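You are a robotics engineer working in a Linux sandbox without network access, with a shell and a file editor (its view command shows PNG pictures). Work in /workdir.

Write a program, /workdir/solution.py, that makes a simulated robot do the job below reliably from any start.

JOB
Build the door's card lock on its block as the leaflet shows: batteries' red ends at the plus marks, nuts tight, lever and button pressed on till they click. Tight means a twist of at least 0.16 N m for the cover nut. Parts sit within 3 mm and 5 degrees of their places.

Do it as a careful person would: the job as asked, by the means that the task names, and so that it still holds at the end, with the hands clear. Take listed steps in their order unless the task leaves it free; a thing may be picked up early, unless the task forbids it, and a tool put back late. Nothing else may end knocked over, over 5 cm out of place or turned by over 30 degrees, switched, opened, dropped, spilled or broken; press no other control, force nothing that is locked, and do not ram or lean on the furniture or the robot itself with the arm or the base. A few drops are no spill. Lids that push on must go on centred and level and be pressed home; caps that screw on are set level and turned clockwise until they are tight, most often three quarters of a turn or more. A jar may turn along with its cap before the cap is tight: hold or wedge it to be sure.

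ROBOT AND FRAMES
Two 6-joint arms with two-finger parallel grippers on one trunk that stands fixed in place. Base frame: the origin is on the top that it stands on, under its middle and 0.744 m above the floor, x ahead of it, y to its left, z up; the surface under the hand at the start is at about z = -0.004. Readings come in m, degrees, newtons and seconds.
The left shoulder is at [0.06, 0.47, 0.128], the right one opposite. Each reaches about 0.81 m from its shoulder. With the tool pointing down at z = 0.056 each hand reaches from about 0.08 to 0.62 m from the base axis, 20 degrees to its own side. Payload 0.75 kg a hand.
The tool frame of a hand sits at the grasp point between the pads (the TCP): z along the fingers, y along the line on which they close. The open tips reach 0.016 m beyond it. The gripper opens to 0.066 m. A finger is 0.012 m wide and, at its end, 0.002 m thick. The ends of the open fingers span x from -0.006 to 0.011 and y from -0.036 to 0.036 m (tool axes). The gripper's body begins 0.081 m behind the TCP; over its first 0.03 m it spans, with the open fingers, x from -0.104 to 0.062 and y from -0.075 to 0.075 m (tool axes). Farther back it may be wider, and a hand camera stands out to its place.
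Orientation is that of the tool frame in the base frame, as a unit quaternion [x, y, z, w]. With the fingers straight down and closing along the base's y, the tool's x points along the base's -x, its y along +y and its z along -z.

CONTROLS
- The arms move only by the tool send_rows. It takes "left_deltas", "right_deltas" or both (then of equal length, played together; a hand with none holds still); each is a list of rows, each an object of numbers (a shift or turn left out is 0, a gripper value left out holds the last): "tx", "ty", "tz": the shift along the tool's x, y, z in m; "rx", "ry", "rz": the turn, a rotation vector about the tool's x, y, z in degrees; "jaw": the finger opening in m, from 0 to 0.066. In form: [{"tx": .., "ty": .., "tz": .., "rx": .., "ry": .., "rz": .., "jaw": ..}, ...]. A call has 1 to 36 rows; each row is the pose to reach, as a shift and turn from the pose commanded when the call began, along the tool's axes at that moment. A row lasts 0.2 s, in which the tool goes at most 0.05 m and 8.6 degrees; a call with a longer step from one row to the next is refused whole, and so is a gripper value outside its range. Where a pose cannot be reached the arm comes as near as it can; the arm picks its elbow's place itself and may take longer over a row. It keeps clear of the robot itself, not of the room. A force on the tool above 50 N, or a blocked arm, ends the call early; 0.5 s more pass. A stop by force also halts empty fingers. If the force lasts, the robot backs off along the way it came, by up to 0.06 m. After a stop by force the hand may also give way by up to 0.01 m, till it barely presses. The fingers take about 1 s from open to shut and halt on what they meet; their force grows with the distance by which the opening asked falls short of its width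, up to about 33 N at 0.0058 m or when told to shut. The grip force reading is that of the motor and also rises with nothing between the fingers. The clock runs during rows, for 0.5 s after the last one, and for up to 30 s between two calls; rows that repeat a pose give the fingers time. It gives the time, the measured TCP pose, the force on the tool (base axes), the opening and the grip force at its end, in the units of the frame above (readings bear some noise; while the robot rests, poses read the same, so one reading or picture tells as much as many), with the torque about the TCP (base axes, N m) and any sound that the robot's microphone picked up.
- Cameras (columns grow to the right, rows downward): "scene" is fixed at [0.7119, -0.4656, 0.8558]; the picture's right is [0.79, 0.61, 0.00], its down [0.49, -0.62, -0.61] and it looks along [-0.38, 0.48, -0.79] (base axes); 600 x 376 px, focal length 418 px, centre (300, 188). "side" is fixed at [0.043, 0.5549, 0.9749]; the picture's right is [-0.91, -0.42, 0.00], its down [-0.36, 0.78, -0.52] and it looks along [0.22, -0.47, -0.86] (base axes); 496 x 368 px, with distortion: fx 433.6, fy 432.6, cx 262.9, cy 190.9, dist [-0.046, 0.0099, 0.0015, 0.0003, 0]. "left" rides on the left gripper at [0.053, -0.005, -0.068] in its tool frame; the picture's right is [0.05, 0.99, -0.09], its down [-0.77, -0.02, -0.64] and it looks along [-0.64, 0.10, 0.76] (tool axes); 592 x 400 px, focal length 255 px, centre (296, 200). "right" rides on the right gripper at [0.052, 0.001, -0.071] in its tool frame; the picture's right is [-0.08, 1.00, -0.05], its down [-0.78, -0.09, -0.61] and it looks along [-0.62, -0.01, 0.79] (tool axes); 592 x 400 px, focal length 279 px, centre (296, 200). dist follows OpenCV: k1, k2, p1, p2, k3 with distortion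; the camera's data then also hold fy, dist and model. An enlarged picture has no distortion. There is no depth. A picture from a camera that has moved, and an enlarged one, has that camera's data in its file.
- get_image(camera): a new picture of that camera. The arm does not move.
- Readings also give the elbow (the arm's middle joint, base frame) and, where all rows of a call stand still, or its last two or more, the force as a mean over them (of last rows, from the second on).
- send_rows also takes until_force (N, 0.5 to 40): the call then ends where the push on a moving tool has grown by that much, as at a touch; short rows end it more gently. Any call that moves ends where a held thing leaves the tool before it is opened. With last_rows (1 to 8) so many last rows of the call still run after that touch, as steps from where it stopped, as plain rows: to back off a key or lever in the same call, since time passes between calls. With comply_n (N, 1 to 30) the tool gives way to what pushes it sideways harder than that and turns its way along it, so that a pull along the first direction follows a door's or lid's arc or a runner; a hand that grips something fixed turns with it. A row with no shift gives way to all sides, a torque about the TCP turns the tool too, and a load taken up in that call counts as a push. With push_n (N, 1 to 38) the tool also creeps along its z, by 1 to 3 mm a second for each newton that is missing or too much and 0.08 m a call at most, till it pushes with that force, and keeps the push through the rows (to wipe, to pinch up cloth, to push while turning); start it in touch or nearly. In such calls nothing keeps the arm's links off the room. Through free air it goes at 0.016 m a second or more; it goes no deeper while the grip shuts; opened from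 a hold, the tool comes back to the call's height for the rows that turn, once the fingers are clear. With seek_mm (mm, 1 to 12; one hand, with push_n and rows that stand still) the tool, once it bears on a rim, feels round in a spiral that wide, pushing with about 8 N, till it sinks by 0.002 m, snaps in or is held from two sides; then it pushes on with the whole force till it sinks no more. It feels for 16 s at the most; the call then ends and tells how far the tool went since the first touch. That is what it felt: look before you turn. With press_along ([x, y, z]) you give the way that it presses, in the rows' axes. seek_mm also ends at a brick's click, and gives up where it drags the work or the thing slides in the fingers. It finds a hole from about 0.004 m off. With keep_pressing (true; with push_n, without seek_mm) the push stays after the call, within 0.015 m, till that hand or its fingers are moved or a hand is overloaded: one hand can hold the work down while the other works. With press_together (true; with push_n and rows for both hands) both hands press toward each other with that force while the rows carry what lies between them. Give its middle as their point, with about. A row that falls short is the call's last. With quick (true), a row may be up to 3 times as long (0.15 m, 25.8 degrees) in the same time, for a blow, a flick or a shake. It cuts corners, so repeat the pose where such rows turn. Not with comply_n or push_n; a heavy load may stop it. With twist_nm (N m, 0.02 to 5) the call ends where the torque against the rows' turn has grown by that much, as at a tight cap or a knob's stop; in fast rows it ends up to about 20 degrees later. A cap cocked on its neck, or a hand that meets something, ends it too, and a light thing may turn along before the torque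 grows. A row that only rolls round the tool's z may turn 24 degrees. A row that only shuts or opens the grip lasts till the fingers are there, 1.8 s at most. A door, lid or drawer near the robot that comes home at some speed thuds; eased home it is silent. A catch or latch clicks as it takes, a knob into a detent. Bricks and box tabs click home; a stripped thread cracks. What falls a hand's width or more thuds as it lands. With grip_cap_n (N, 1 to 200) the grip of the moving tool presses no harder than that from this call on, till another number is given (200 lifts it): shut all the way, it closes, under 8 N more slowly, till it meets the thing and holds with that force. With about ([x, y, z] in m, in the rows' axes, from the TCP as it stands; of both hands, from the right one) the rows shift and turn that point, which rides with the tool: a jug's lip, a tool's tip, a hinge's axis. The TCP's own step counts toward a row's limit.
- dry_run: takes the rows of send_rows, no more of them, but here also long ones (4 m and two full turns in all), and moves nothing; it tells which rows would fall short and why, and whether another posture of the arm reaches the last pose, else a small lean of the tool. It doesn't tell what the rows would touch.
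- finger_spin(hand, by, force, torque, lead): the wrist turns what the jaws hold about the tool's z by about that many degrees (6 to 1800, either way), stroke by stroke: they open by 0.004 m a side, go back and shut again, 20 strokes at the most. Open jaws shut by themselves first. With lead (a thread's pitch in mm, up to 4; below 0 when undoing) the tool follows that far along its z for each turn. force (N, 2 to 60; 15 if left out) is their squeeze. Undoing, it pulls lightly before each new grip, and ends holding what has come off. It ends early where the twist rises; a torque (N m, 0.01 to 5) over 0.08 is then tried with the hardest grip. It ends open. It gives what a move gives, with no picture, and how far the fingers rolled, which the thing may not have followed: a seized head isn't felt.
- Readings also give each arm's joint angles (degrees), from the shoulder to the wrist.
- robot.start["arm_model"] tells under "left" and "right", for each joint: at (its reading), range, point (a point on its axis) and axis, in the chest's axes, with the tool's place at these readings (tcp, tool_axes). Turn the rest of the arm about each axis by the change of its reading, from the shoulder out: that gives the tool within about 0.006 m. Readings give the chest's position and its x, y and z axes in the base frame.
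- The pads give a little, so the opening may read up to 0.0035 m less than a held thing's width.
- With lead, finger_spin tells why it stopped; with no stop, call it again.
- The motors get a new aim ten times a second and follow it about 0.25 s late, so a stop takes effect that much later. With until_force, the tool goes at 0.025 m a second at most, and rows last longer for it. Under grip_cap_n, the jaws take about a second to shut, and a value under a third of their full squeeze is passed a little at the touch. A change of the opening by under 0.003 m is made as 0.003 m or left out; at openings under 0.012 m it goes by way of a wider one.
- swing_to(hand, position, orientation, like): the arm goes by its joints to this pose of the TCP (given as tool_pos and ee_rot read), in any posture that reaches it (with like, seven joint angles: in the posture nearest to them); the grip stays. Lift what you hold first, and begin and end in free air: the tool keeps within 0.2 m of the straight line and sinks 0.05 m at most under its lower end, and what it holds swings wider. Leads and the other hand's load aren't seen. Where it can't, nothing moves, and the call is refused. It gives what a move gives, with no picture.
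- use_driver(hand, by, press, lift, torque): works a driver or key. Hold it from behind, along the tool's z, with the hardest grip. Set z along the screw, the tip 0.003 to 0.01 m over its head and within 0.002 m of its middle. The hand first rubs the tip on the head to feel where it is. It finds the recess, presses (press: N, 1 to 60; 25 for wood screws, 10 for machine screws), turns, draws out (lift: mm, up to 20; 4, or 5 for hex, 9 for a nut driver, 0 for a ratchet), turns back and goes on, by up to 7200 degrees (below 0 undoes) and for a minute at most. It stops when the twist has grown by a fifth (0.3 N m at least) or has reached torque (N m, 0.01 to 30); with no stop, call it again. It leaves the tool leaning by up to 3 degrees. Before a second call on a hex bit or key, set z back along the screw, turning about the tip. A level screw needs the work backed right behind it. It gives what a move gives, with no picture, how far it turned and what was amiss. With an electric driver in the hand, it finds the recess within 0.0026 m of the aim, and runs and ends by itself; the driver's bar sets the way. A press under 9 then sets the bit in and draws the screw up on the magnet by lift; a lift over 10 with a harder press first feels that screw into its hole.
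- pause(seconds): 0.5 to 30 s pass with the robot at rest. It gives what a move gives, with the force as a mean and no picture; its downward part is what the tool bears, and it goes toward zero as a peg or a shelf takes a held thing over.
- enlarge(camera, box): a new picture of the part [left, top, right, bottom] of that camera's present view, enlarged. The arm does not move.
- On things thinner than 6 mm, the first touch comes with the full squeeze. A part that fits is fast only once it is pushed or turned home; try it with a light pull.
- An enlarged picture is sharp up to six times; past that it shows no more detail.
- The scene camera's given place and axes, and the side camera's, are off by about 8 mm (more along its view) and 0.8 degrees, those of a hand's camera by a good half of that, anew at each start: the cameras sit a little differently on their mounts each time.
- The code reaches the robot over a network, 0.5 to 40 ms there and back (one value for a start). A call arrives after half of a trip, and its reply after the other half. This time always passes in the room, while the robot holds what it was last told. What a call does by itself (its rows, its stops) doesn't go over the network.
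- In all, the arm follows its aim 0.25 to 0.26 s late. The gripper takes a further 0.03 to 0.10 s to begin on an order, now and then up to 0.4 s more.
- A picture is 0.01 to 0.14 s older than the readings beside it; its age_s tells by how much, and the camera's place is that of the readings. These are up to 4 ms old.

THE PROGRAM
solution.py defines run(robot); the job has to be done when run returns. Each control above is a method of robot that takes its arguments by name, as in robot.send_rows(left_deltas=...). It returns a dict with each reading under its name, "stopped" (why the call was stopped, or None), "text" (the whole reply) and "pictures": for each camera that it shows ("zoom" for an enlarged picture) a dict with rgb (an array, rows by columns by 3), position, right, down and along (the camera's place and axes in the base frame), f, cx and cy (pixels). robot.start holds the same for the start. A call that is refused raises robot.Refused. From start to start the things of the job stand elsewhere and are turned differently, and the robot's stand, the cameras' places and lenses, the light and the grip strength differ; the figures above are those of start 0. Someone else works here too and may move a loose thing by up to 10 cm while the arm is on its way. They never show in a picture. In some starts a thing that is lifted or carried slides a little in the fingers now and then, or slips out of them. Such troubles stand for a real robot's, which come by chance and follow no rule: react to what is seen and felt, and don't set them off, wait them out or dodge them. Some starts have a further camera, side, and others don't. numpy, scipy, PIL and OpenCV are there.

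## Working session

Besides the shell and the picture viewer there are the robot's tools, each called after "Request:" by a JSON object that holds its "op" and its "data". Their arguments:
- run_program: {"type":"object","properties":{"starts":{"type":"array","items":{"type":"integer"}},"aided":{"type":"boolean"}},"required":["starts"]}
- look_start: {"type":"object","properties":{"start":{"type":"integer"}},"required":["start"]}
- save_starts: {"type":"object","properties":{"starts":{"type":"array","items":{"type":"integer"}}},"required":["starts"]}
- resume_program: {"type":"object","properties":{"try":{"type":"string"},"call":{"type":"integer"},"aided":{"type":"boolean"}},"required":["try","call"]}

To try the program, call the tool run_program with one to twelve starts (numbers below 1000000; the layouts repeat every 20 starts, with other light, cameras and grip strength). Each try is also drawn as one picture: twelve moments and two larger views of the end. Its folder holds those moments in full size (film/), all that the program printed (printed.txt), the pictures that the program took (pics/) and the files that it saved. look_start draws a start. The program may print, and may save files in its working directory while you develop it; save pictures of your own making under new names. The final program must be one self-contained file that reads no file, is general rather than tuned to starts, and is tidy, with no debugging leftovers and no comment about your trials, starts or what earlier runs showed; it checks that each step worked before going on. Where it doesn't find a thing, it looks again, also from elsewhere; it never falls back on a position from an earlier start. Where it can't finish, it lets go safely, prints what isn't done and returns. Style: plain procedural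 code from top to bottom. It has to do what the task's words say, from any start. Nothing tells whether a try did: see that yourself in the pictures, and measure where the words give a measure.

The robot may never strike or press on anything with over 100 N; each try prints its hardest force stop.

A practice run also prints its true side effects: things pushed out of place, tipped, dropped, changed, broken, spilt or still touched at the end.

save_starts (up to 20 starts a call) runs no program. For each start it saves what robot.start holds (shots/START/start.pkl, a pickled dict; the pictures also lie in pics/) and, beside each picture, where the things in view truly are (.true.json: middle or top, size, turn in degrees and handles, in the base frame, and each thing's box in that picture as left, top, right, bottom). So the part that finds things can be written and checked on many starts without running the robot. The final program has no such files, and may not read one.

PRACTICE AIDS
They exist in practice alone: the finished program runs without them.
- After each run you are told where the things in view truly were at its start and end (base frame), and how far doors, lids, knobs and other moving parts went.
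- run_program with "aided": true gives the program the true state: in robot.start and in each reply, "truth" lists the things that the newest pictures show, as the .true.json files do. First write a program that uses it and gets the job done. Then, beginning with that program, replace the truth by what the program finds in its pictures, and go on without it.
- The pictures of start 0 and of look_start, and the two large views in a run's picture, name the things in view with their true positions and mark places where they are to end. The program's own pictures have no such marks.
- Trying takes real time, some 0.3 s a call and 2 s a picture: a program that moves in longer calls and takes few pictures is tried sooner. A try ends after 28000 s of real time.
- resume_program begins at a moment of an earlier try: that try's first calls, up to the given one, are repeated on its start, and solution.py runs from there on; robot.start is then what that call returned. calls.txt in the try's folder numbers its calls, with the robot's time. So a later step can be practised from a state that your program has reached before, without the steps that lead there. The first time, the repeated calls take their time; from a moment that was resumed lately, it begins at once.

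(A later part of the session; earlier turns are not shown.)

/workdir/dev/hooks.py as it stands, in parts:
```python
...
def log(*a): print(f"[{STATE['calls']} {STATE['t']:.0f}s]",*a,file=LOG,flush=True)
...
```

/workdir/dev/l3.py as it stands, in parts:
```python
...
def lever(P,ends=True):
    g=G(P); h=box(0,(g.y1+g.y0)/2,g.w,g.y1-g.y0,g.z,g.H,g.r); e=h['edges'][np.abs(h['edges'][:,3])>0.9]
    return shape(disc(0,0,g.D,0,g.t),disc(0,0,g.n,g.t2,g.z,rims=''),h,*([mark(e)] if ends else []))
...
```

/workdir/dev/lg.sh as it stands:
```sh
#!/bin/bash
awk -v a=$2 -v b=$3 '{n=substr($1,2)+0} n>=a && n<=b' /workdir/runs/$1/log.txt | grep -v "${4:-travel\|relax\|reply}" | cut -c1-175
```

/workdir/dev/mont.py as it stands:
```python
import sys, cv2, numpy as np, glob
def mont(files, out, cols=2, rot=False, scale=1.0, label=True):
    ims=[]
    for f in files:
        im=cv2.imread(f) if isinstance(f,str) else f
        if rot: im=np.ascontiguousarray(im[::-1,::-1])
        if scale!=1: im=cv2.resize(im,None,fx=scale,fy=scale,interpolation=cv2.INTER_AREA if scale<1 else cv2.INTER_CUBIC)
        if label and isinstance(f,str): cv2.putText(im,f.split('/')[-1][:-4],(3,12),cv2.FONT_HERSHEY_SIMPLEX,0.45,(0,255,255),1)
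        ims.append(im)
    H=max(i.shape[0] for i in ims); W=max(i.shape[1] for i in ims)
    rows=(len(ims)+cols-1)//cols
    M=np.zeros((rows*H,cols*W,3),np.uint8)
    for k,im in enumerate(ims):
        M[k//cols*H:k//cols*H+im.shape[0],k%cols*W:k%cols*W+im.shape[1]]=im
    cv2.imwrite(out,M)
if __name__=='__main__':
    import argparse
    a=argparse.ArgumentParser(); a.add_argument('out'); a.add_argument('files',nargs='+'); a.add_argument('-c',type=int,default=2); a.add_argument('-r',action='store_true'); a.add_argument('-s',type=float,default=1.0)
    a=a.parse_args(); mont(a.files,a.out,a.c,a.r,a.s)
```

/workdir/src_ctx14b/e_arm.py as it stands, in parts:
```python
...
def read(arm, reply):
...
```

```bash
cd /workdir; cp -r src src_ctx15a; grep -H -E "SPOIL|SQUARE" runs/059_*/log.txt | cut -c10-90 | paste - - - | sed 's/start[0-9]*.log.txt:\[[0-9 s]*\]//2g'; grep -H "heard: pop" runs/059_*/log.txt | cut -c1-100; grep -H TROUBLE runs/059_*/log.txt | cut -c6-220; dev/lg.sh 059_start198 600 900 'glide|feel|travel|jaw|twist|lock share|PRESS' | cut -c1-200 | grep -n -A70 "nut slipped" | head -90
```

```text
start192/log.txt:[900 1365s] SPOIL lever by -5	 SQUARE from 0.3	 SQUARE to 0.3
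start193/log.txt:[868 1421s] SPOIL lever by -5	 SQUARE from 0.1	 SQUARE to 0.1
start194/log.txt:[876 1375s] SPOIL lever by -5	 SQUARE from -0.6	 SQUARE to -0.6
start195/log.txt:[963 1546s] SPOIL lever by 5	 SQUARE from 1.4	 SQUARE to 1.4
start196/log.txt:[1030 1472s] SPOIL lever by -5	 SQUARE from -0.2	 SQUARE to -0.2
start197/log.txt:[907 1394s] SPOIL lever by 5	 SQUARE from 0.2	 SQUARE to 0.2
start198/log.txt:[1112 1634s] SPOIL lever by -5	 SQUARE from 1.8	 SQUARE to 1.6
start199/log.txt:[899 1521s] SPOIL lever by 5	 SQUARE from 0.2	 SQUARE to 0.2
start200/log.txt:[939 1574s] SPOIL lever by 5	 SQUARE from 0.5	 SQUARE to 0.5
start201/log.txt:[820 1417s] SPOIL lever by -5	 SQUARE from -1.3	 SQUARE to -1.3
start202/log.txt:[912 1405s] SPOIL lever by -5	 SQUARE from -0.3	 SQUARE to -0.3
start203/log.txt:[784 1438s] SPOIL lever by -5	 SQUARE from 0.1	 SQUARE to 0.1
059_start193/log.txt:[219 287s] TROUBLE the wheel is not where it was ['do_step', 'bring', 'take_hold']
059_start196/log.txt:[535 670s] TROUBLE the battery slipped out of the fingers ['do_step', 'bring', 'lift_off', 'glide', 'follow', 'drive']
059_start196/log.txt:[575 737s] TROUBLE there is no clear way for the hand ['do_step', 'bring', 'put_down', 'travel']
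059_start198/log.txt:[549 832s] TROUBLE the nut slipped out of the fingers ['do_step', 'bring', 'insert', 'come_over', 'travel', 'follow', 'drive']
059_start198/log.txt:[581 854s] TROUBLE the nut is not where it was ['do_step', 'bring', 'take_hold']
059_start198/log.txt:[614 878s] TROUBLE the nut is not where it was ['do_step', 'bring', 'take_hold']
059_start198/log.txt:[647 902s] TROUBLE the nut is not where it was ['do_step', 'bring', 'take_hold']
059_start198/log.txt:[680 927s] TROUBLE the nut is not where it was ['do_step', 'bring', 'take_hold']
059_start198/log.txt:[713 953s] TROUBLE the nut is not where it was ['do_step', 'bring', 'take_hold']
059_start199/log.txt:[478 790s] TROUBLE the cover slipped out of the fingers ['do_step', 'bring', 'insert', 'come_over', 'travel', 'follow', 'drive']
059_start200/log.txt:[543 988s] TROUBLE the nut is not on its stud ['do_step', 'tighten', 'reach_back']
059_start202/log.txt:[230 306s] TROUBLE the wheel is not where it was ['do_step', 'bring', 'take_hold']
```

```bash
cd /workdir && for s in 192 195 198 201; do awk '/SPOIL/,0' runs/059_start$s/log.txt | cut -c1-150; grep "SEATED lever" runs/059_start$s/log.txt | cut -c1-150; echo; done; dev/lg.sh 059_start198 545 760 'glide|feel|travel|jaw|twist|lock share|PRESS' | cut -c1-200
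```

```text
[900 1365s] SPOIL lever by -5
[901 1373s]   travel right err [-0.68 -0.65  1.63 -0.17 -0.26  0.26] q [ 11. -24. 117.   2.  87.  -8.] took 8
[902 1378s]   travel left err [-0.24 -0.2   0.37 -0.17  0.11 -0.04] q [63. 34. 53.  3. 93. 61.] took 5
[903 1378s]  lock share 0.53/0.53 trim [-0.91  0.52  0.5   0.03 -0.1   0.04]
[904 1383s]   glide err [ 1.47 -0.06 -0.78 -0.24  0.2   0.44] F [-0.2 -1.   2.9] z 118.6
[905 1384s]   glide err [-1.08  1.24 -3.01  0.61  0.29  0.52] F [-0.1  3.   0.5] z 116.4
[906 1386s]   glide err [-0.59  1.14 -2.71  0.52  0.25 -0.18] F [ 4.7 -9.1  0.2] z 116.7
[907 1387s]   glide err [ 0.51 -0.21 -0.09 -0.01 -0.25 -0.19] F [  6.5 -12.8   1.5] z 119.3
[908 1389s]   jaw 23.0 -> 24.4 tips 55.3 F [  6.3 -16.6  -1.7]
[909 1390s]   jaw 66.0 -> 66.0 tips 54.9 F [  7.  -12.5   0.3]
[910 1392s]   glide err [ 0.24 -0.69  0.59 -0.33 -0.3   0.11] F [-6.4 11.6 -4.5] z 160.0
[911 1392s]  lock share 0.55/0.55 trim [ 0.85 -0.83 -0.32 -0.14 -0.05  0.22]
[911 1392s] SEATED lever share 0.16/0.33 score 0.27 off [-0.5   0.25  0.51  0.4   0.16  5.26] True
[911 1392s] SQUARE from 0.3
[911 1392s] SQUARE to 0.3
[912 1399s]   travel left err [-1.06 -0.37  1.31  0.19 -0.14 -0.05] q [ 11. -24. 117.   3.  87.  -9.] took 7
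[912 1399s] END cpu 118
[795 1283s] SEATED lever share 0.31/0.40 score 0.29 off [-0.42 -0.31  1.65  7.67  0.35  0.09] False
[807 1307s] SEATED lever share 0.35/0.40 score 0.21 off [-0.02  0.12  0.01 -0.11 -0.16  0.03] True
[911 1392s] SEATED lever share 0.16/0.33 score 0.27 off [-0.5   0.25  0.51  0.4   0.16  5.26] True

[963 1546s] SPOIL lever by 5
[964 1551s]   travel left err [ 0.39  0.37  0.5  -0.24 -0.4  -0.11] q [63. 35. 51. -8. 91. 76.] took 5
[965 1551s]  lock share 0.53/0.53 trim [ 0.85 -0.29 -0.36 -0.06  0.02 -0.19]
[966 1555s]   glide err [-1.08 -1.86  0.45 -0.53  0.11 -0.3 ] F [ 0.2 -1.   2.6] z 122.0
[967 1557s]   glide err [-0.27  1.83 -3.56  0.64  0.37  0.29] F [-4.1  8.6 -1.2] z 118.0
[968 1558s]   glide err [ 0.63 -0.46  3.25 -0.15 -0.14  0.41] F [  5.4 -10.1  -0.4] z 124.8
[969 1560s]   glide err [ 0.52 -0.96  3.75 -0.31 -0.22  0.25] F [  6.5 -12.1   1.8] z 125.3
[970 1561s]   jaw 23.0 -> 24.0 tips 54.8 F [ 4.6 -9.   1.5]
[971 1563s]   jaw 66.0 -> 65.7 tips 55.9 F [-0.6  0.2 -3.4]
[972 1565s]   glide err [-0.76  0.78 -3.56  0.4   0.2  -0.25] F [-6.4 12.5 -3.4] z 158.0
[973 1565s]  lock share 0.53/0.54 trim [-1.13  1.67  0.6   0.16  0.07 -0.17]
[973 1565s] SEATED lever share 0.20/0.34 score 0.30 off [-0.05 -0.03  0.9   0.38  0.96 -3.57] True
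[973 1565s] SQUARE from 1.4
[973 1565s] SQUARE to 1.4
[974 1572s]   travel left err [ 1.7  -0.1   2.18  0.21 -0.06 -0.28] q [ 13. -23. 116.  -0.  87.  -5.] took 7
[974 1572s] END cpu 119
[839 1400s] SEATED lever share 0.12/0.38 score 0.34 off [ 0.03 -1.26  0.64  8.66 -0.27 -0.13] False
[865 1446s] SEATED lever share 0.39/0.44 score 0.30 off [-0.16  0.24 -0.17  0.53 -0.04  0.92] True
[973 1565s] SEATED lever share 0.20/0.34 score 0.30 off [-0.05 -0.03  0.9   0.38  0.96 -3.57] True

[1112 1634s] SPOIL lever by -5
[1113 1641s]   travel right err [ 0.99  0.72  3.88  0.33 -0.2  -0.29] q [ 14. -23. 116.  -3.  85.  -8.] took 7
[1114 1646s]   travel left err [ 0.49  1.28 -2.37  0.49  0.25  0.01] q [62. 37. 49. -7. 93. 57.] took 5
[1115 1646s]  lock share 0.38/0.43 trim [-2.85  0.42 -0.86  0.03  0.11 -0.21]
[1116 1649s]   glide err [ 1.06  0.08  3.62 -0.31 -0.15  0.08] F [ 0.1 -2.5  2.9] z 126.5
[1117 1650s]   glide err [ 0.35  0.29  0.6  -0.07 -0.01  0.14] F [-0.7  0.3  2.2] z 123.4
[1118 1652s]   jaw 23.0 -> 23.8 tips 53.4 F [-2.9  3.9 -0.2]
[1119 1654s]   jaw 66.0 -> 66.0 tips 52.9 F [-2.2  4.9 -0.7]
[1120 1656s]   glide err [ 0.55  0.78 -0.81  0.18 -0.14  0.15] F [-7.1 12.1 -3.5] z 162.0
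[1121 1656s]  lock share 0.16/0.46 trim [ 3.93 -4.95 -0.03 -0.16 -0.07  1.72]
[1121 1656s] SEATED lever share 0.12/0.26 score 0.26 off [-0.19  0.03  4.72  1.22  0.91  6.8 ] True
[1121 1656s] SQUARE from 1.8
[1122 1659s]   travel left err [-0.3  -0.52 -1.24  0.16  0.31 -0.06] q [ 65.  34.  54. -15.  88.  65.] took 3
[1123 1659s]  lock share 0.41/0.39 trim [-0.5   0.01 -0.87 -0.05  0.02 -0.  ]
[1124 1662s]   glide err [-0.9   0.24  3.46 -0.03 -0.11  0.06] F [  5.9 -13.5   1.9] z 127.1
[1125 1664s]   glide err [-0.12  1.55 -4.87  0.37 -0.    0.01] F [-3.9 10.7 -2.2] z 118.7
[1126 1666s]   glide err [ 0.2  -0.76  0.28 -0.31  0.    0.15] F [-0.6 -1.   2. ] z 123.9
[1127 1667s]   jaw 23.0 -> 24.0 tips 54.3 F [-1.9  3.2 -1.6]
[1128 1669s]   jaw 66.0 -> 66.0 tips 54.3 F [-1.5  4.6 -0.7]
[1129 1671s]   glide err [ 0.71  0.38  0.81 -0.09 -0.11 -0.16] F [-6.5 11.5 -3.7] z 164.4
[1130 1671s]  lock share 0.44/0.44 trim [ 0.31  0.02 -0.13 -0.17 -0.09  0.03]
[1130 1671s] SEATED lever share 0.22/0.28 score 0.25 off [-0.32  0.03  0.1   0.1   0.25  1.64] True
[1130 1671s] SQUARE to 1.6
[1131 1677s]   travel left err [ 1.13 -0.36  0.87  0.26 -0.29  0.  ] q [ 12. -23. 116.  -1.  88. -11.] took 6
[1131 1677s] END cpu 186
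[1032 1531s] SEATED lever share 0.05/0.30 score 0.19 off [ 0.64 -0.34 -0.33  5.97  1.92  0.39] False
[1057 1575s] SEATED lever share 0.38/0.42 score 0.26 off [-0.06  0.28 -0.05 -0.07 -0.    1.92] True
[1121 1656s] SEATED lever share 0.12/0.26 score 0.26 off [-0.19  0.03  4.72  1.22  0.91  6.8 ] True
[1130 1671s] SEATED lever share 0.22/0.28 score 0.25 off [-0.32  0.03  0.1   0.1   0.25  1.64] True

[820 1417s] SPOIL lever by -5
[821 1424s]   travel left err [-0.14  1.49  1.1   0.26  0.17  0.18] q [51. 13. 85.  0. 81. 43.] took 6
[822 1424s]  lock share 0.45/0.45 trim [-0.14  2.29 -0.08 -0.09 -0.11  0.25]
[823 1428s]   glide err [ 0.3  -0.17 -0.84  0.17  0.05 -0.07] F [ 1.2 -0.6  3.5] z 121.0
[824 1429s]   jaw 23.0 -> 23.9 tips 52.7 F [ 2.6 -2.7  1.5]
[825 1431s]   jaw 66.0 -> 65.7 tips 52.8 F [-1.2  1.3 -1. ]
[826 1433s]   glide err [-0.32  0.48  0.6  -0.12 -0.06  0.05] F [ 0.9 -1.5 -5.7] z 162.4
[827 1433s]  lock share 0.42/0.42 trim [-0.08 -0.19  0.27 -0.12 -0.03  0.03]
[827 1433s] SEATED lever share 0.18/0.29 score 0.24 off [-0.47  1.01  0.01  1.74 -0.74  3.73] True
[827 1433s] SQUARE from -1.3
[827 1433s] SQUARE to -1.3
[828 1439s]   travel left err [1.59 0.88 0.34 0.26 0.05 0.3 ] q [ 12. -23. 116.  -0.  86.  -9.] took 5
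[828 1439s] END cpu 115
[759 1323s] SEATED lever share 0.30/0.39 score 0.36 off [-0.63 -0.7  -0.04  1.26 -0.85  0.11] True
[827 1433s] SEATED lever share 0.18/0.29 score 0.24 off [-0.47  1.01  0.01  1.74 -0.74  3.73] True

[545 825s]   jaw 0.0 -> 18.5 tips -41.6 F [-5.4 -2.2  0.4]
[546 827s]   feel  err [-0.27  1.09  0.49  0.05  0.76  0.04] F [ 0.9  0.9 -6.7] z 38.7
[547 829s]   glide err [ 0.03 -0.57 -0.3   0.18  0.17 -0.1 ] F [ 1.6 -0.3 -6.2] z 73.9
[548 829s]  held share 0.66/0.66 open 18.5 moved [-0.05 -0.19  0.19  0.5   0.02 -0.52]
[549 832s]    reply send_rows {} stopped in row 10 (right hand): the held thing left the tool; the commanded pose is now the measured one stopped in row 10 (right hand): the h
[549 832s] TROUBLE the nut slipped out of the fingers ['do_step', 'bring', 'insert', 'come_over', 'travel', 'follow', 'drive']
[550 833s]   jaw 0.0 -> 0.0 tips 55.3 F [0.3 0.1 1.1]
[551 834s]   jaw 0.0 -> 0.0 tips 55.3 F [ 1.4  1.  -0.8]
[552 837s]   feel  err [-0.49 -2.48  0.66  0.07 -0.08 -0.14] F [ 1.9  1.3 -4.2] z 168.7
[552 837s] STEP 11 nut cpu 105
[554 840s]   travel right err [-0.33 -0.32  0.83 -0.2  -0.03 -0.08] q [ 32.  17.  63.   2. 107.  25.] took 3
[556 840s] FOUND 1 views cpu 0 nut 0.63 [ 384 -339   13] t177
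[557 845s]   jaw 30.0 -> 29.9 tips 183.6 F [-6.6 -3.5 -3.2]
[579 845s] plan nut right w 20.0 tilt -52 ('via', array([ 0.23, -0.05,  0.02])) q [  -2.   22.  117.   46.   67. -140.] cpu 6.6
[580 854s]   travel right err [-0.   -1.49 -1.86 -0.45  0.21 -0.15] q [  -2.   16.  116.   44.   73. -133.] took 10
[581 854s]  measure nut False share 0.00 moved [0. 0. 0. 0. 0. 0.] tilt 176.6 rest -1.5
[581 854s] TROUBLE the nut is not where it was ['do_step', 'bring', 'take_hold']
[582 856s]   jaw 33.0 -> 33.0 tips 0.6 F [ 7.4  0.3 -3.2]
[583 859s]   feel  err [ 0.27 -0.12 -0.55  0.22 -0.23  0.19] F [ 2.   0.3 -4.5] z 114.2
[583 859s] STEP 11 nut cpu 113
[584 864s]   travel right err [-0.83  0.97  0.88  0.37  0.05  0.26] q [ 23.   8.  77.   1. 104.  14.] took 6
[586 864s] FOUND 1 views cpu 0 nut 0.87 [ 385 -337   13] t179
[587 868s]   jaw 30.0 -> 29.9 tips 183.3 F [ 2.8  1.3 -2.9]
[612 868s] plan nut right w 20.0 tilt -52 ('via', array([ 0.23, -0.05,  0.02])) q [ 50.  24. 117. -55.  69. 139.] cpu 7.0
[613 878s]   travel right err [-1.69 -1.09 -2.7   0.14  0.42 -0.19] q [ 50.  17. 116. -52.  74. 133.] took 11
[614 878s]  measure nut False share 0.00 moved [0. 0. 0. 0. 0. 0.] tilt 179.4 rest -1.3
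[614 878s] TROUBLE the nut is not where it was ['do_step', 'bring', 'take_hold']
[615 880s]   jaw 33.0 -> 33.0 tips -0.2 F [0.6 0.2 4. ]
[616 882s]   feel  err [-0.67  1.76 -0.43  0.1   0.29  0.23] F [ 0.7  1.3 -4.6] z 113.2
[616 882s] STEP 11 nut cpu 121
[617 887s]   travel right err [-0.88  1.25  1.46  0.04  0.16  0.28] q [ 23.   8.  76.   1. 104.  15.] took 5
[619 887s] FOUND 1 views cpu 0 nut 0.86 [ 385 -338   13] t179
[620 891s]   jaw 30.0 -> 29.9 tips 185.5 F [ 0.8 -0.5 -4.1]
[645 891s] plan nut right w 20.0 tilt -52 ('via', array([ 0.23, -0.05,  0.02])) q [  -1.    9.  144.   89.   42. -145.] cpu 7.1
[646 902s]   travel right err [-0.51 -0.55 -0.72 -0.4   0.06  0.16] q [  -1.   -1.  143.   77.   42. -127.] took 12
[647 902s]  measure nut False share 0.00 moved [0. 0. 0. 0. 0. 0.] tilt 179.2 rest -1.3
[647 902s] TROUBLE the nut is not where it was ['do_step', 'bring', 'take_hold']
[648 904s]   jaw 33.0 -> 33.0 tips 1.9 F [ 6.1 -0.9 -2.3]
[649 906s]   feel  err [-0.5  -0.81 -1.45 -0.27  0.21  0.09] F [ 1.9  0.8 -5.7] z 114.3
[649 906s] STEP 11 nut cpu 129
[650 912s]   travel right err [ 0.6  -1.11 -0.87 -0.09  0.09  0.12] q [ 23.   8.  77.   1. 104.  14.] took 6
[652 912s] FOUND 1 views cpu 0 nut 0.84 [ 385 -338   13] t178
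[653 916s]   jaw 30.0 -> 29.9 tips 181.6 F [ 0.1 -0.8  1.3]
[678 916s] plan nut right w 20.0 tilt -52 ('via', array([ 0.23, -0.05,  0.02])) q [   4.   35.   97.   32.   89. -146.] cpu 6.8
[679 927s]   travel right err [-0.67  0.9   0.33  0.31 -0.25 -0.37] q [   4.   29.   96.   33.   94. -143.] took 12
[680 927s]  measure nut False share 0.00 moved [0. 0. 0. 0. 0. 0.] tilt 178.4 rest -1.2
[680 927s] TROUBLE the nut is not where it was ['do_step', 'bring', 'take_hold']
[681 928s]   jaw 33.0 -> 33.0 tips 3.0 F [ 1.2 -0.3  3.8]
[682 931s]   feel  err [-0.01  1.09 -1.58 -0.23  0.27 -0.05] F [ 1.5  0.7 -5.9] z 115.0
[682 931s] STEP 11 nut cpu 138
[683 937s]   travel right err [-0.11  0.93 -0.65 -0.24  0.27  0.15] q [ 23.   8.  77.   1. 104.  15.] took 6
[685 937s] FOUND 1 views cpu 0 nut 0.88 [ 385 -337   13] t179
[686 941s]   jaw 30.0 -> 29.9 tips 182.2 F [ 2.3  1.  -2.4]
[711 941s] plan nut right w 20.0 tilt -52 ('via', array([ 0.23, -0.05,  0.02])) q [  41.    5.  151. -123.   33.  152.] cpu 7.1
[712 953s]   travel right err [ 2.34 -1.31  2.31  0.21 -0.37 -0.39] q [  41.   -7.  149. -103.   29.  128.] took 12
[713 953s]  measure nut False share 0.00 moved [0. 0. 0. 0. 0. 0.] tilt 179.4 rest -1.0
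[713 953s] TROUBLE the nut is not where it was ['do_step', 'bring', 'take_hold']
[714 954s]   jaw 33.0 -> 33.0 tips 5.2 F [ 4.   3.8 -3.4]
[715 956s]   feel  err [-2.31  2.02 -1.33  0.24  0.73  0.09] F [ 1.7 -0.1 -5.1] z 117.6
[715 956s] STEP 11 nut cpu 146
[716 962s]   travel right err [-0.94  2.67 -2.39  0.22  0.24  0.34] q [ 23.   8.  77.   1. 103.  15.] took 5
[718 962s] FOUND 1 views cpu 0 nut 0.86 [ 384 -338   13] t179
[719 966s]   jaw 30.0 -> 29.9 tips 180.7 F [-3.6 -0.3  0.1]
[731 966s] plan nut right w 20.0 tilt 44 ('via', array([ 0.23, -0.05,  0.02])) q [  2.   6. 142.  78.  34.  50.] cpu 8.0
[732 978s]   travel right err [ 0.4   0.29  1.61  0.22 -0.11 -0.14] q [  2.  -3. 140.  64.  38.  68.] took 13
[733 978s]  measure nut True share 0.46 moved [ 0.56  2.95  2.55  0.48 -0.68 -0.  ] tilt 180.0 rest 1.3
[734 981s]   glide err [-0.57  1.79 -0.61 -0.06 -0.13  0.25] F [0.2 0.  3.5] z 42.9
[735 981s]  measure nut True share 0.43 moved [ 0.97  0.04 -0.87 -0.   -0.   -0.  ] tilt 180.0 rest 0.5
[736 983s]   glide err [ 0.61 -0.22  0.03  0.17  0.03  0.25] F [0.5 0.  4.2] z 22.0
[737 985s]   jaw 0.0 -> 19.4 tips -44.7 F [ 2.3 -2.6  3.8]
[738 986s]   feel  err [-0.32 -0.12 -1.42 -0.25  0.22  0.56] F [ 0.4  0.9 -6. ] z 31.2
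[739 988s]   glide err [-0.98  0.1  -0.44 -0.15  0.25  0.25] F [ 0.8  0.8 -5.3] z 68.2
[740 988s]  held share 0.53/0.60 open 19.4 moved [ 0.59 -0.02 -0.76 -0.03 -0.26 -0.3 ]
[741 996s]   travel right err [-1.21  1.5  -1.21  0.26  0.84 -0.2 ] q [ 84.  40.  75. -39.  92. 129.] took 7
[742 996s]  held share 0.53/0.54 open 19.4 moved [ 0.51 -0.08 -0.75  0.16 -0.05 -0.16]
[743 998s]   glide err [-0.25 -0.77  0.14  0.2   0.06 -0.13] F [-0.6  1.   2.4] z 33.3
[744 1000s]   feel  err [-0.23 -1.27  0.91  0.02  0.    0.05] F [-0.4 -1.1  3.6] z 26.6
[745 1000s]   relax moved [-0.02 -0.4   0.21 -0.08 -0.02 -0.05] F [-1.4 -4.1 -0.4]
[746 1002s]   jaw 25.0 -> 25.3 tips -42.7 F [ 1.5  5.9 -1.4]
[747 1004s]   feel  err [ 0.08 -0.57 -3.01 -0.06 -0.16 -0.11] F [ 0.5  1.9 -5.3] z 37.7
[748 1005s]   glide err [ 0.17 -0.85 -2.84  0.02 -0.19 -0.15] F [ 0.9  3.4 -4.7] z 39.9
[750 1007s]   glide err [-0.24 -0.18  0.38 -0.15  0.05  0.06] F [ 0.8  0.6 -4.7] z 75.2
[750 1007s] plan nut right w 20.0 tilt -48 ('via', array([0.24, 0.  , 0.01])) q [  50.   28.  102.   45.   61. -120.] cpu 1.2
[752 1020s]   travel right err [-0.26 -1.88  1.2  -0.23 -0.43  0.3 ] q [  50.   22.  100.   42.   66. -114.] took 13
[753 1020s]  measure nut True share 0.42 moved [  1.31   1.09  -0.71 -24.6   17.36  -0.92] tilt 87.3 rest -0.6
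[753 1020s] plan nut right w 20.0 tilt -48 ('via', array([0.24, 0.  , 0.01])) q [  51.   27.  101.   43.   59. -117.] cpu 1.2
[754 1023s]   travel right err [-1.   -1.21 -3.25 -0.48  0.16  0.62] q [  51.   23.   99.   40.   65. -112.] took 3
[755 1023s]  measure nut True share 0.42 moved [ 0.16  0.03 -0.34 -0.11 -0.13 -0.01] tilt 87.1 rest -0.9
[756 1026s]   glide err [-0.17  0.6  -1.09 -0.37  0.1   0.13] F [1.3 1.  3. ] z 44.8
[757 1026s]  measure nut True share 0.37 moved [ 0.34  0.37 -0.05 -0.36 -0.42 -1.15] tilt 86.6 rest -0.9
[758 1028s]   glide err [-0.89 -0.13 -1.42 -0.05 -0.19  0.4 ] F [0.9 0.7 3.9] z 25.8
[759 1029s]   glide err [-0.24 -0.21 -1.9  -0.17  0.12 -0.16] F [-0.3  0.2  2.7] z 25.3
[760 1031s]   glide err [-0.14 -0.02 -1.1  -0.2   0.15 -0.38] F [ 4.3  4.8 -5.3] z 26.1
```

```bash
cd /workdir && cat > /tmp/t.py <<'EOF'
import glob,re,numpy as np
np.set_printoptions(precision=1,suppress=True,linewidth=200)
rows=[]
for f in sorted(glob.glob('/workdir/runs/05[2-59]_*/log.txt')+glob.glob('/workdir/runs/058_*/log.txt')):
    L=open(f).read()
    if 'STEP 14' not in L: continue
    S=L[L.rindex('STEP 13'):L.index('STEP 14')]
    o=[np.array(m.split(),float) for m in re.findall(r'SEATED lever.*off \[(.*)\]',S)]
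    P=[np.array(m.split(),float) for m in re.findall(r'PRESS \S+ err \[(.*?)\]',S[:S.index('SEATED')])]
    T=[np.array(m.split(),float) for m in re.findall(r'PRESS \S+ err \[(.*?)\]',S[S.index('SEATED'):])]
    rows.append((abs(o[-1][5]),f[-20:-8],len(o),o[0][2:],o[-1][2:],P[-1][[0,1,2,5]] if P else None,len(T)))
for r in sorted(rows,key=lambda r:-r[0])[:22]: print(*r[1:])
print(len(rows),sum(r[2]>1 for r in rows), np.std([r[4][3] for r in rows if r[2]>1]), np.std([r[4][3] for r in rows if r[2]==1]))
EOF
python3 /tmp/t.py; rm -f v/a.png; python3 dev/mont.py v/a.png runs/059_start198/o0581_m_nut.jpg runs/059_start198/o0614_m_nut.jpg runs/059_start198/o0680_m_nut.jpg runs/059_start198/o0733_m_nut.jpg -c 2 -s 0.8
```

```text
058_start187 2 [1.9 8.1 2.8 0.4] [-0.8 -0.5 -3.2  3.2] [ -2.7   1.3 -15.8   0.1] 3
054_start151 2 [2.1 9.3 1.5 0.2] [ 0.6  1.8 -0.6  2.1] [-1.7 -0.1  0.1  0.1] 4
054_start156 2 [ 0.4  8.3 -1.5 -0.1] [-0.2  0.8 -0.  -2.1] [ -1.1   1.  -15.4   0. ] 3
052_start122 2 [ 0.1  8.  -0.8  0. ] [-0.1  0.1  0.2  1.9] [-0.2  0.6 -0.5 -0.2] 4
059_start198 2 [-0.3  6.   1.9  0.4] [-0.1 -0.1 -0.   1.9] [-2.5 -2.3 -0.4 -0.2] 7
055_start174 2 [0.4 7.9 1.  0.1] [-0.1  0.1  0.1  1.6] [ -1.3  -0.3 -10.4   0.3] 4
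055_start172 2 [ 0.  -0.1  0.1  1. ] [ 1.3 -0.2 -1.8 -1.2] [-0.6  0.4 -2.5  0.1] 3
058_start184 2 [ 0.5  8.5  1.3 -0.1] [ 0.7  2.1 -0.4  1.2] [-1.3 -0.3 -2.6 -0. ] 3
052_start142 2 [ 1.1  8.4 -0.1 -0.1] [-1.  -0.6  0.3 -1.2] [-1.2  0.6 -0.   0. ] 4
052_start139 2 [ 2.3  9.3  1.6 -0. ] [-0.2  0.6  0.   1.2] [-1.8  0.  -0.5 -0.2] 4
058_start182 2 [ 2.1  7.3 -0.4 -0.2] [ 0.1  1.7  1.9 -0.9] [-0.7 -0.  -3.2 -0.1] 3
059_start195 2 [ 0.6  8.7 -0.3 -0.1] [-0.2  0.5 -0.   0.9] [-0.5  0.  -0.5 -0.4] 7
054_start159 2 [ 2.5  9.4 -0.5  0. ] [-0.1  0.7 -0.2  0.8] [-0.8  0.2 -0.2  0.2] 4
055_start177 1 [-0.1  0.3 -0.1  0.8] [-0.1  0.3 -0.1  0.8] [-0.5 -0.1  0.   0. ] 0
052_start131 2 [1.9 9.2 0.7 0. ] [-0.1  0.4 -0.1 -0.8] [-0.7  0.4 -1.  -0.3] 3
055_start171 2 [ 3.7  4.5 -0.1  0. ] [ 0.1 -0.5 -0.  -0.8] [-0.5  1.1 -0.1 -0.2] 4
053_start144 2 [-0.3  8.1 -0.4  0.2] [-0.1  0.3 -0.   0.6] [-1.3 -0.  -0.1 -0.2] 4
054_start157 1 [-0.1  0.1 -0.1  0.6] [-0.1  0.1 -0.1  0.6] [0.7 0.2 0.  0.4] 0
053_start153 1 [-0.6  0.7 -0.3  0.5] [-0.6  0.7 -0.3  0.5] [-0.1  0.6  0.1  0. ] 0
055_start170 1 [-0.1  0.3  0.1  0.5] [-0.1  0.3  0.1  0.5] [-0.6  0.  -0.   0.1] 0
055_start175 1 [ 0.  -0.1  0.  -0.5] [ 0.  -0.1  0.  -0.5] [ 1.  -0.1  0.1 -0.5] 0
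059_start193 1 [ 0.5  1.5 -0.3  0.5] [ 0.5  1.5 -0.3  0.5] [-0.9  0.4  0.1  0.2] 0
67 22 1.2789836486655015 0.2930983907609639
```

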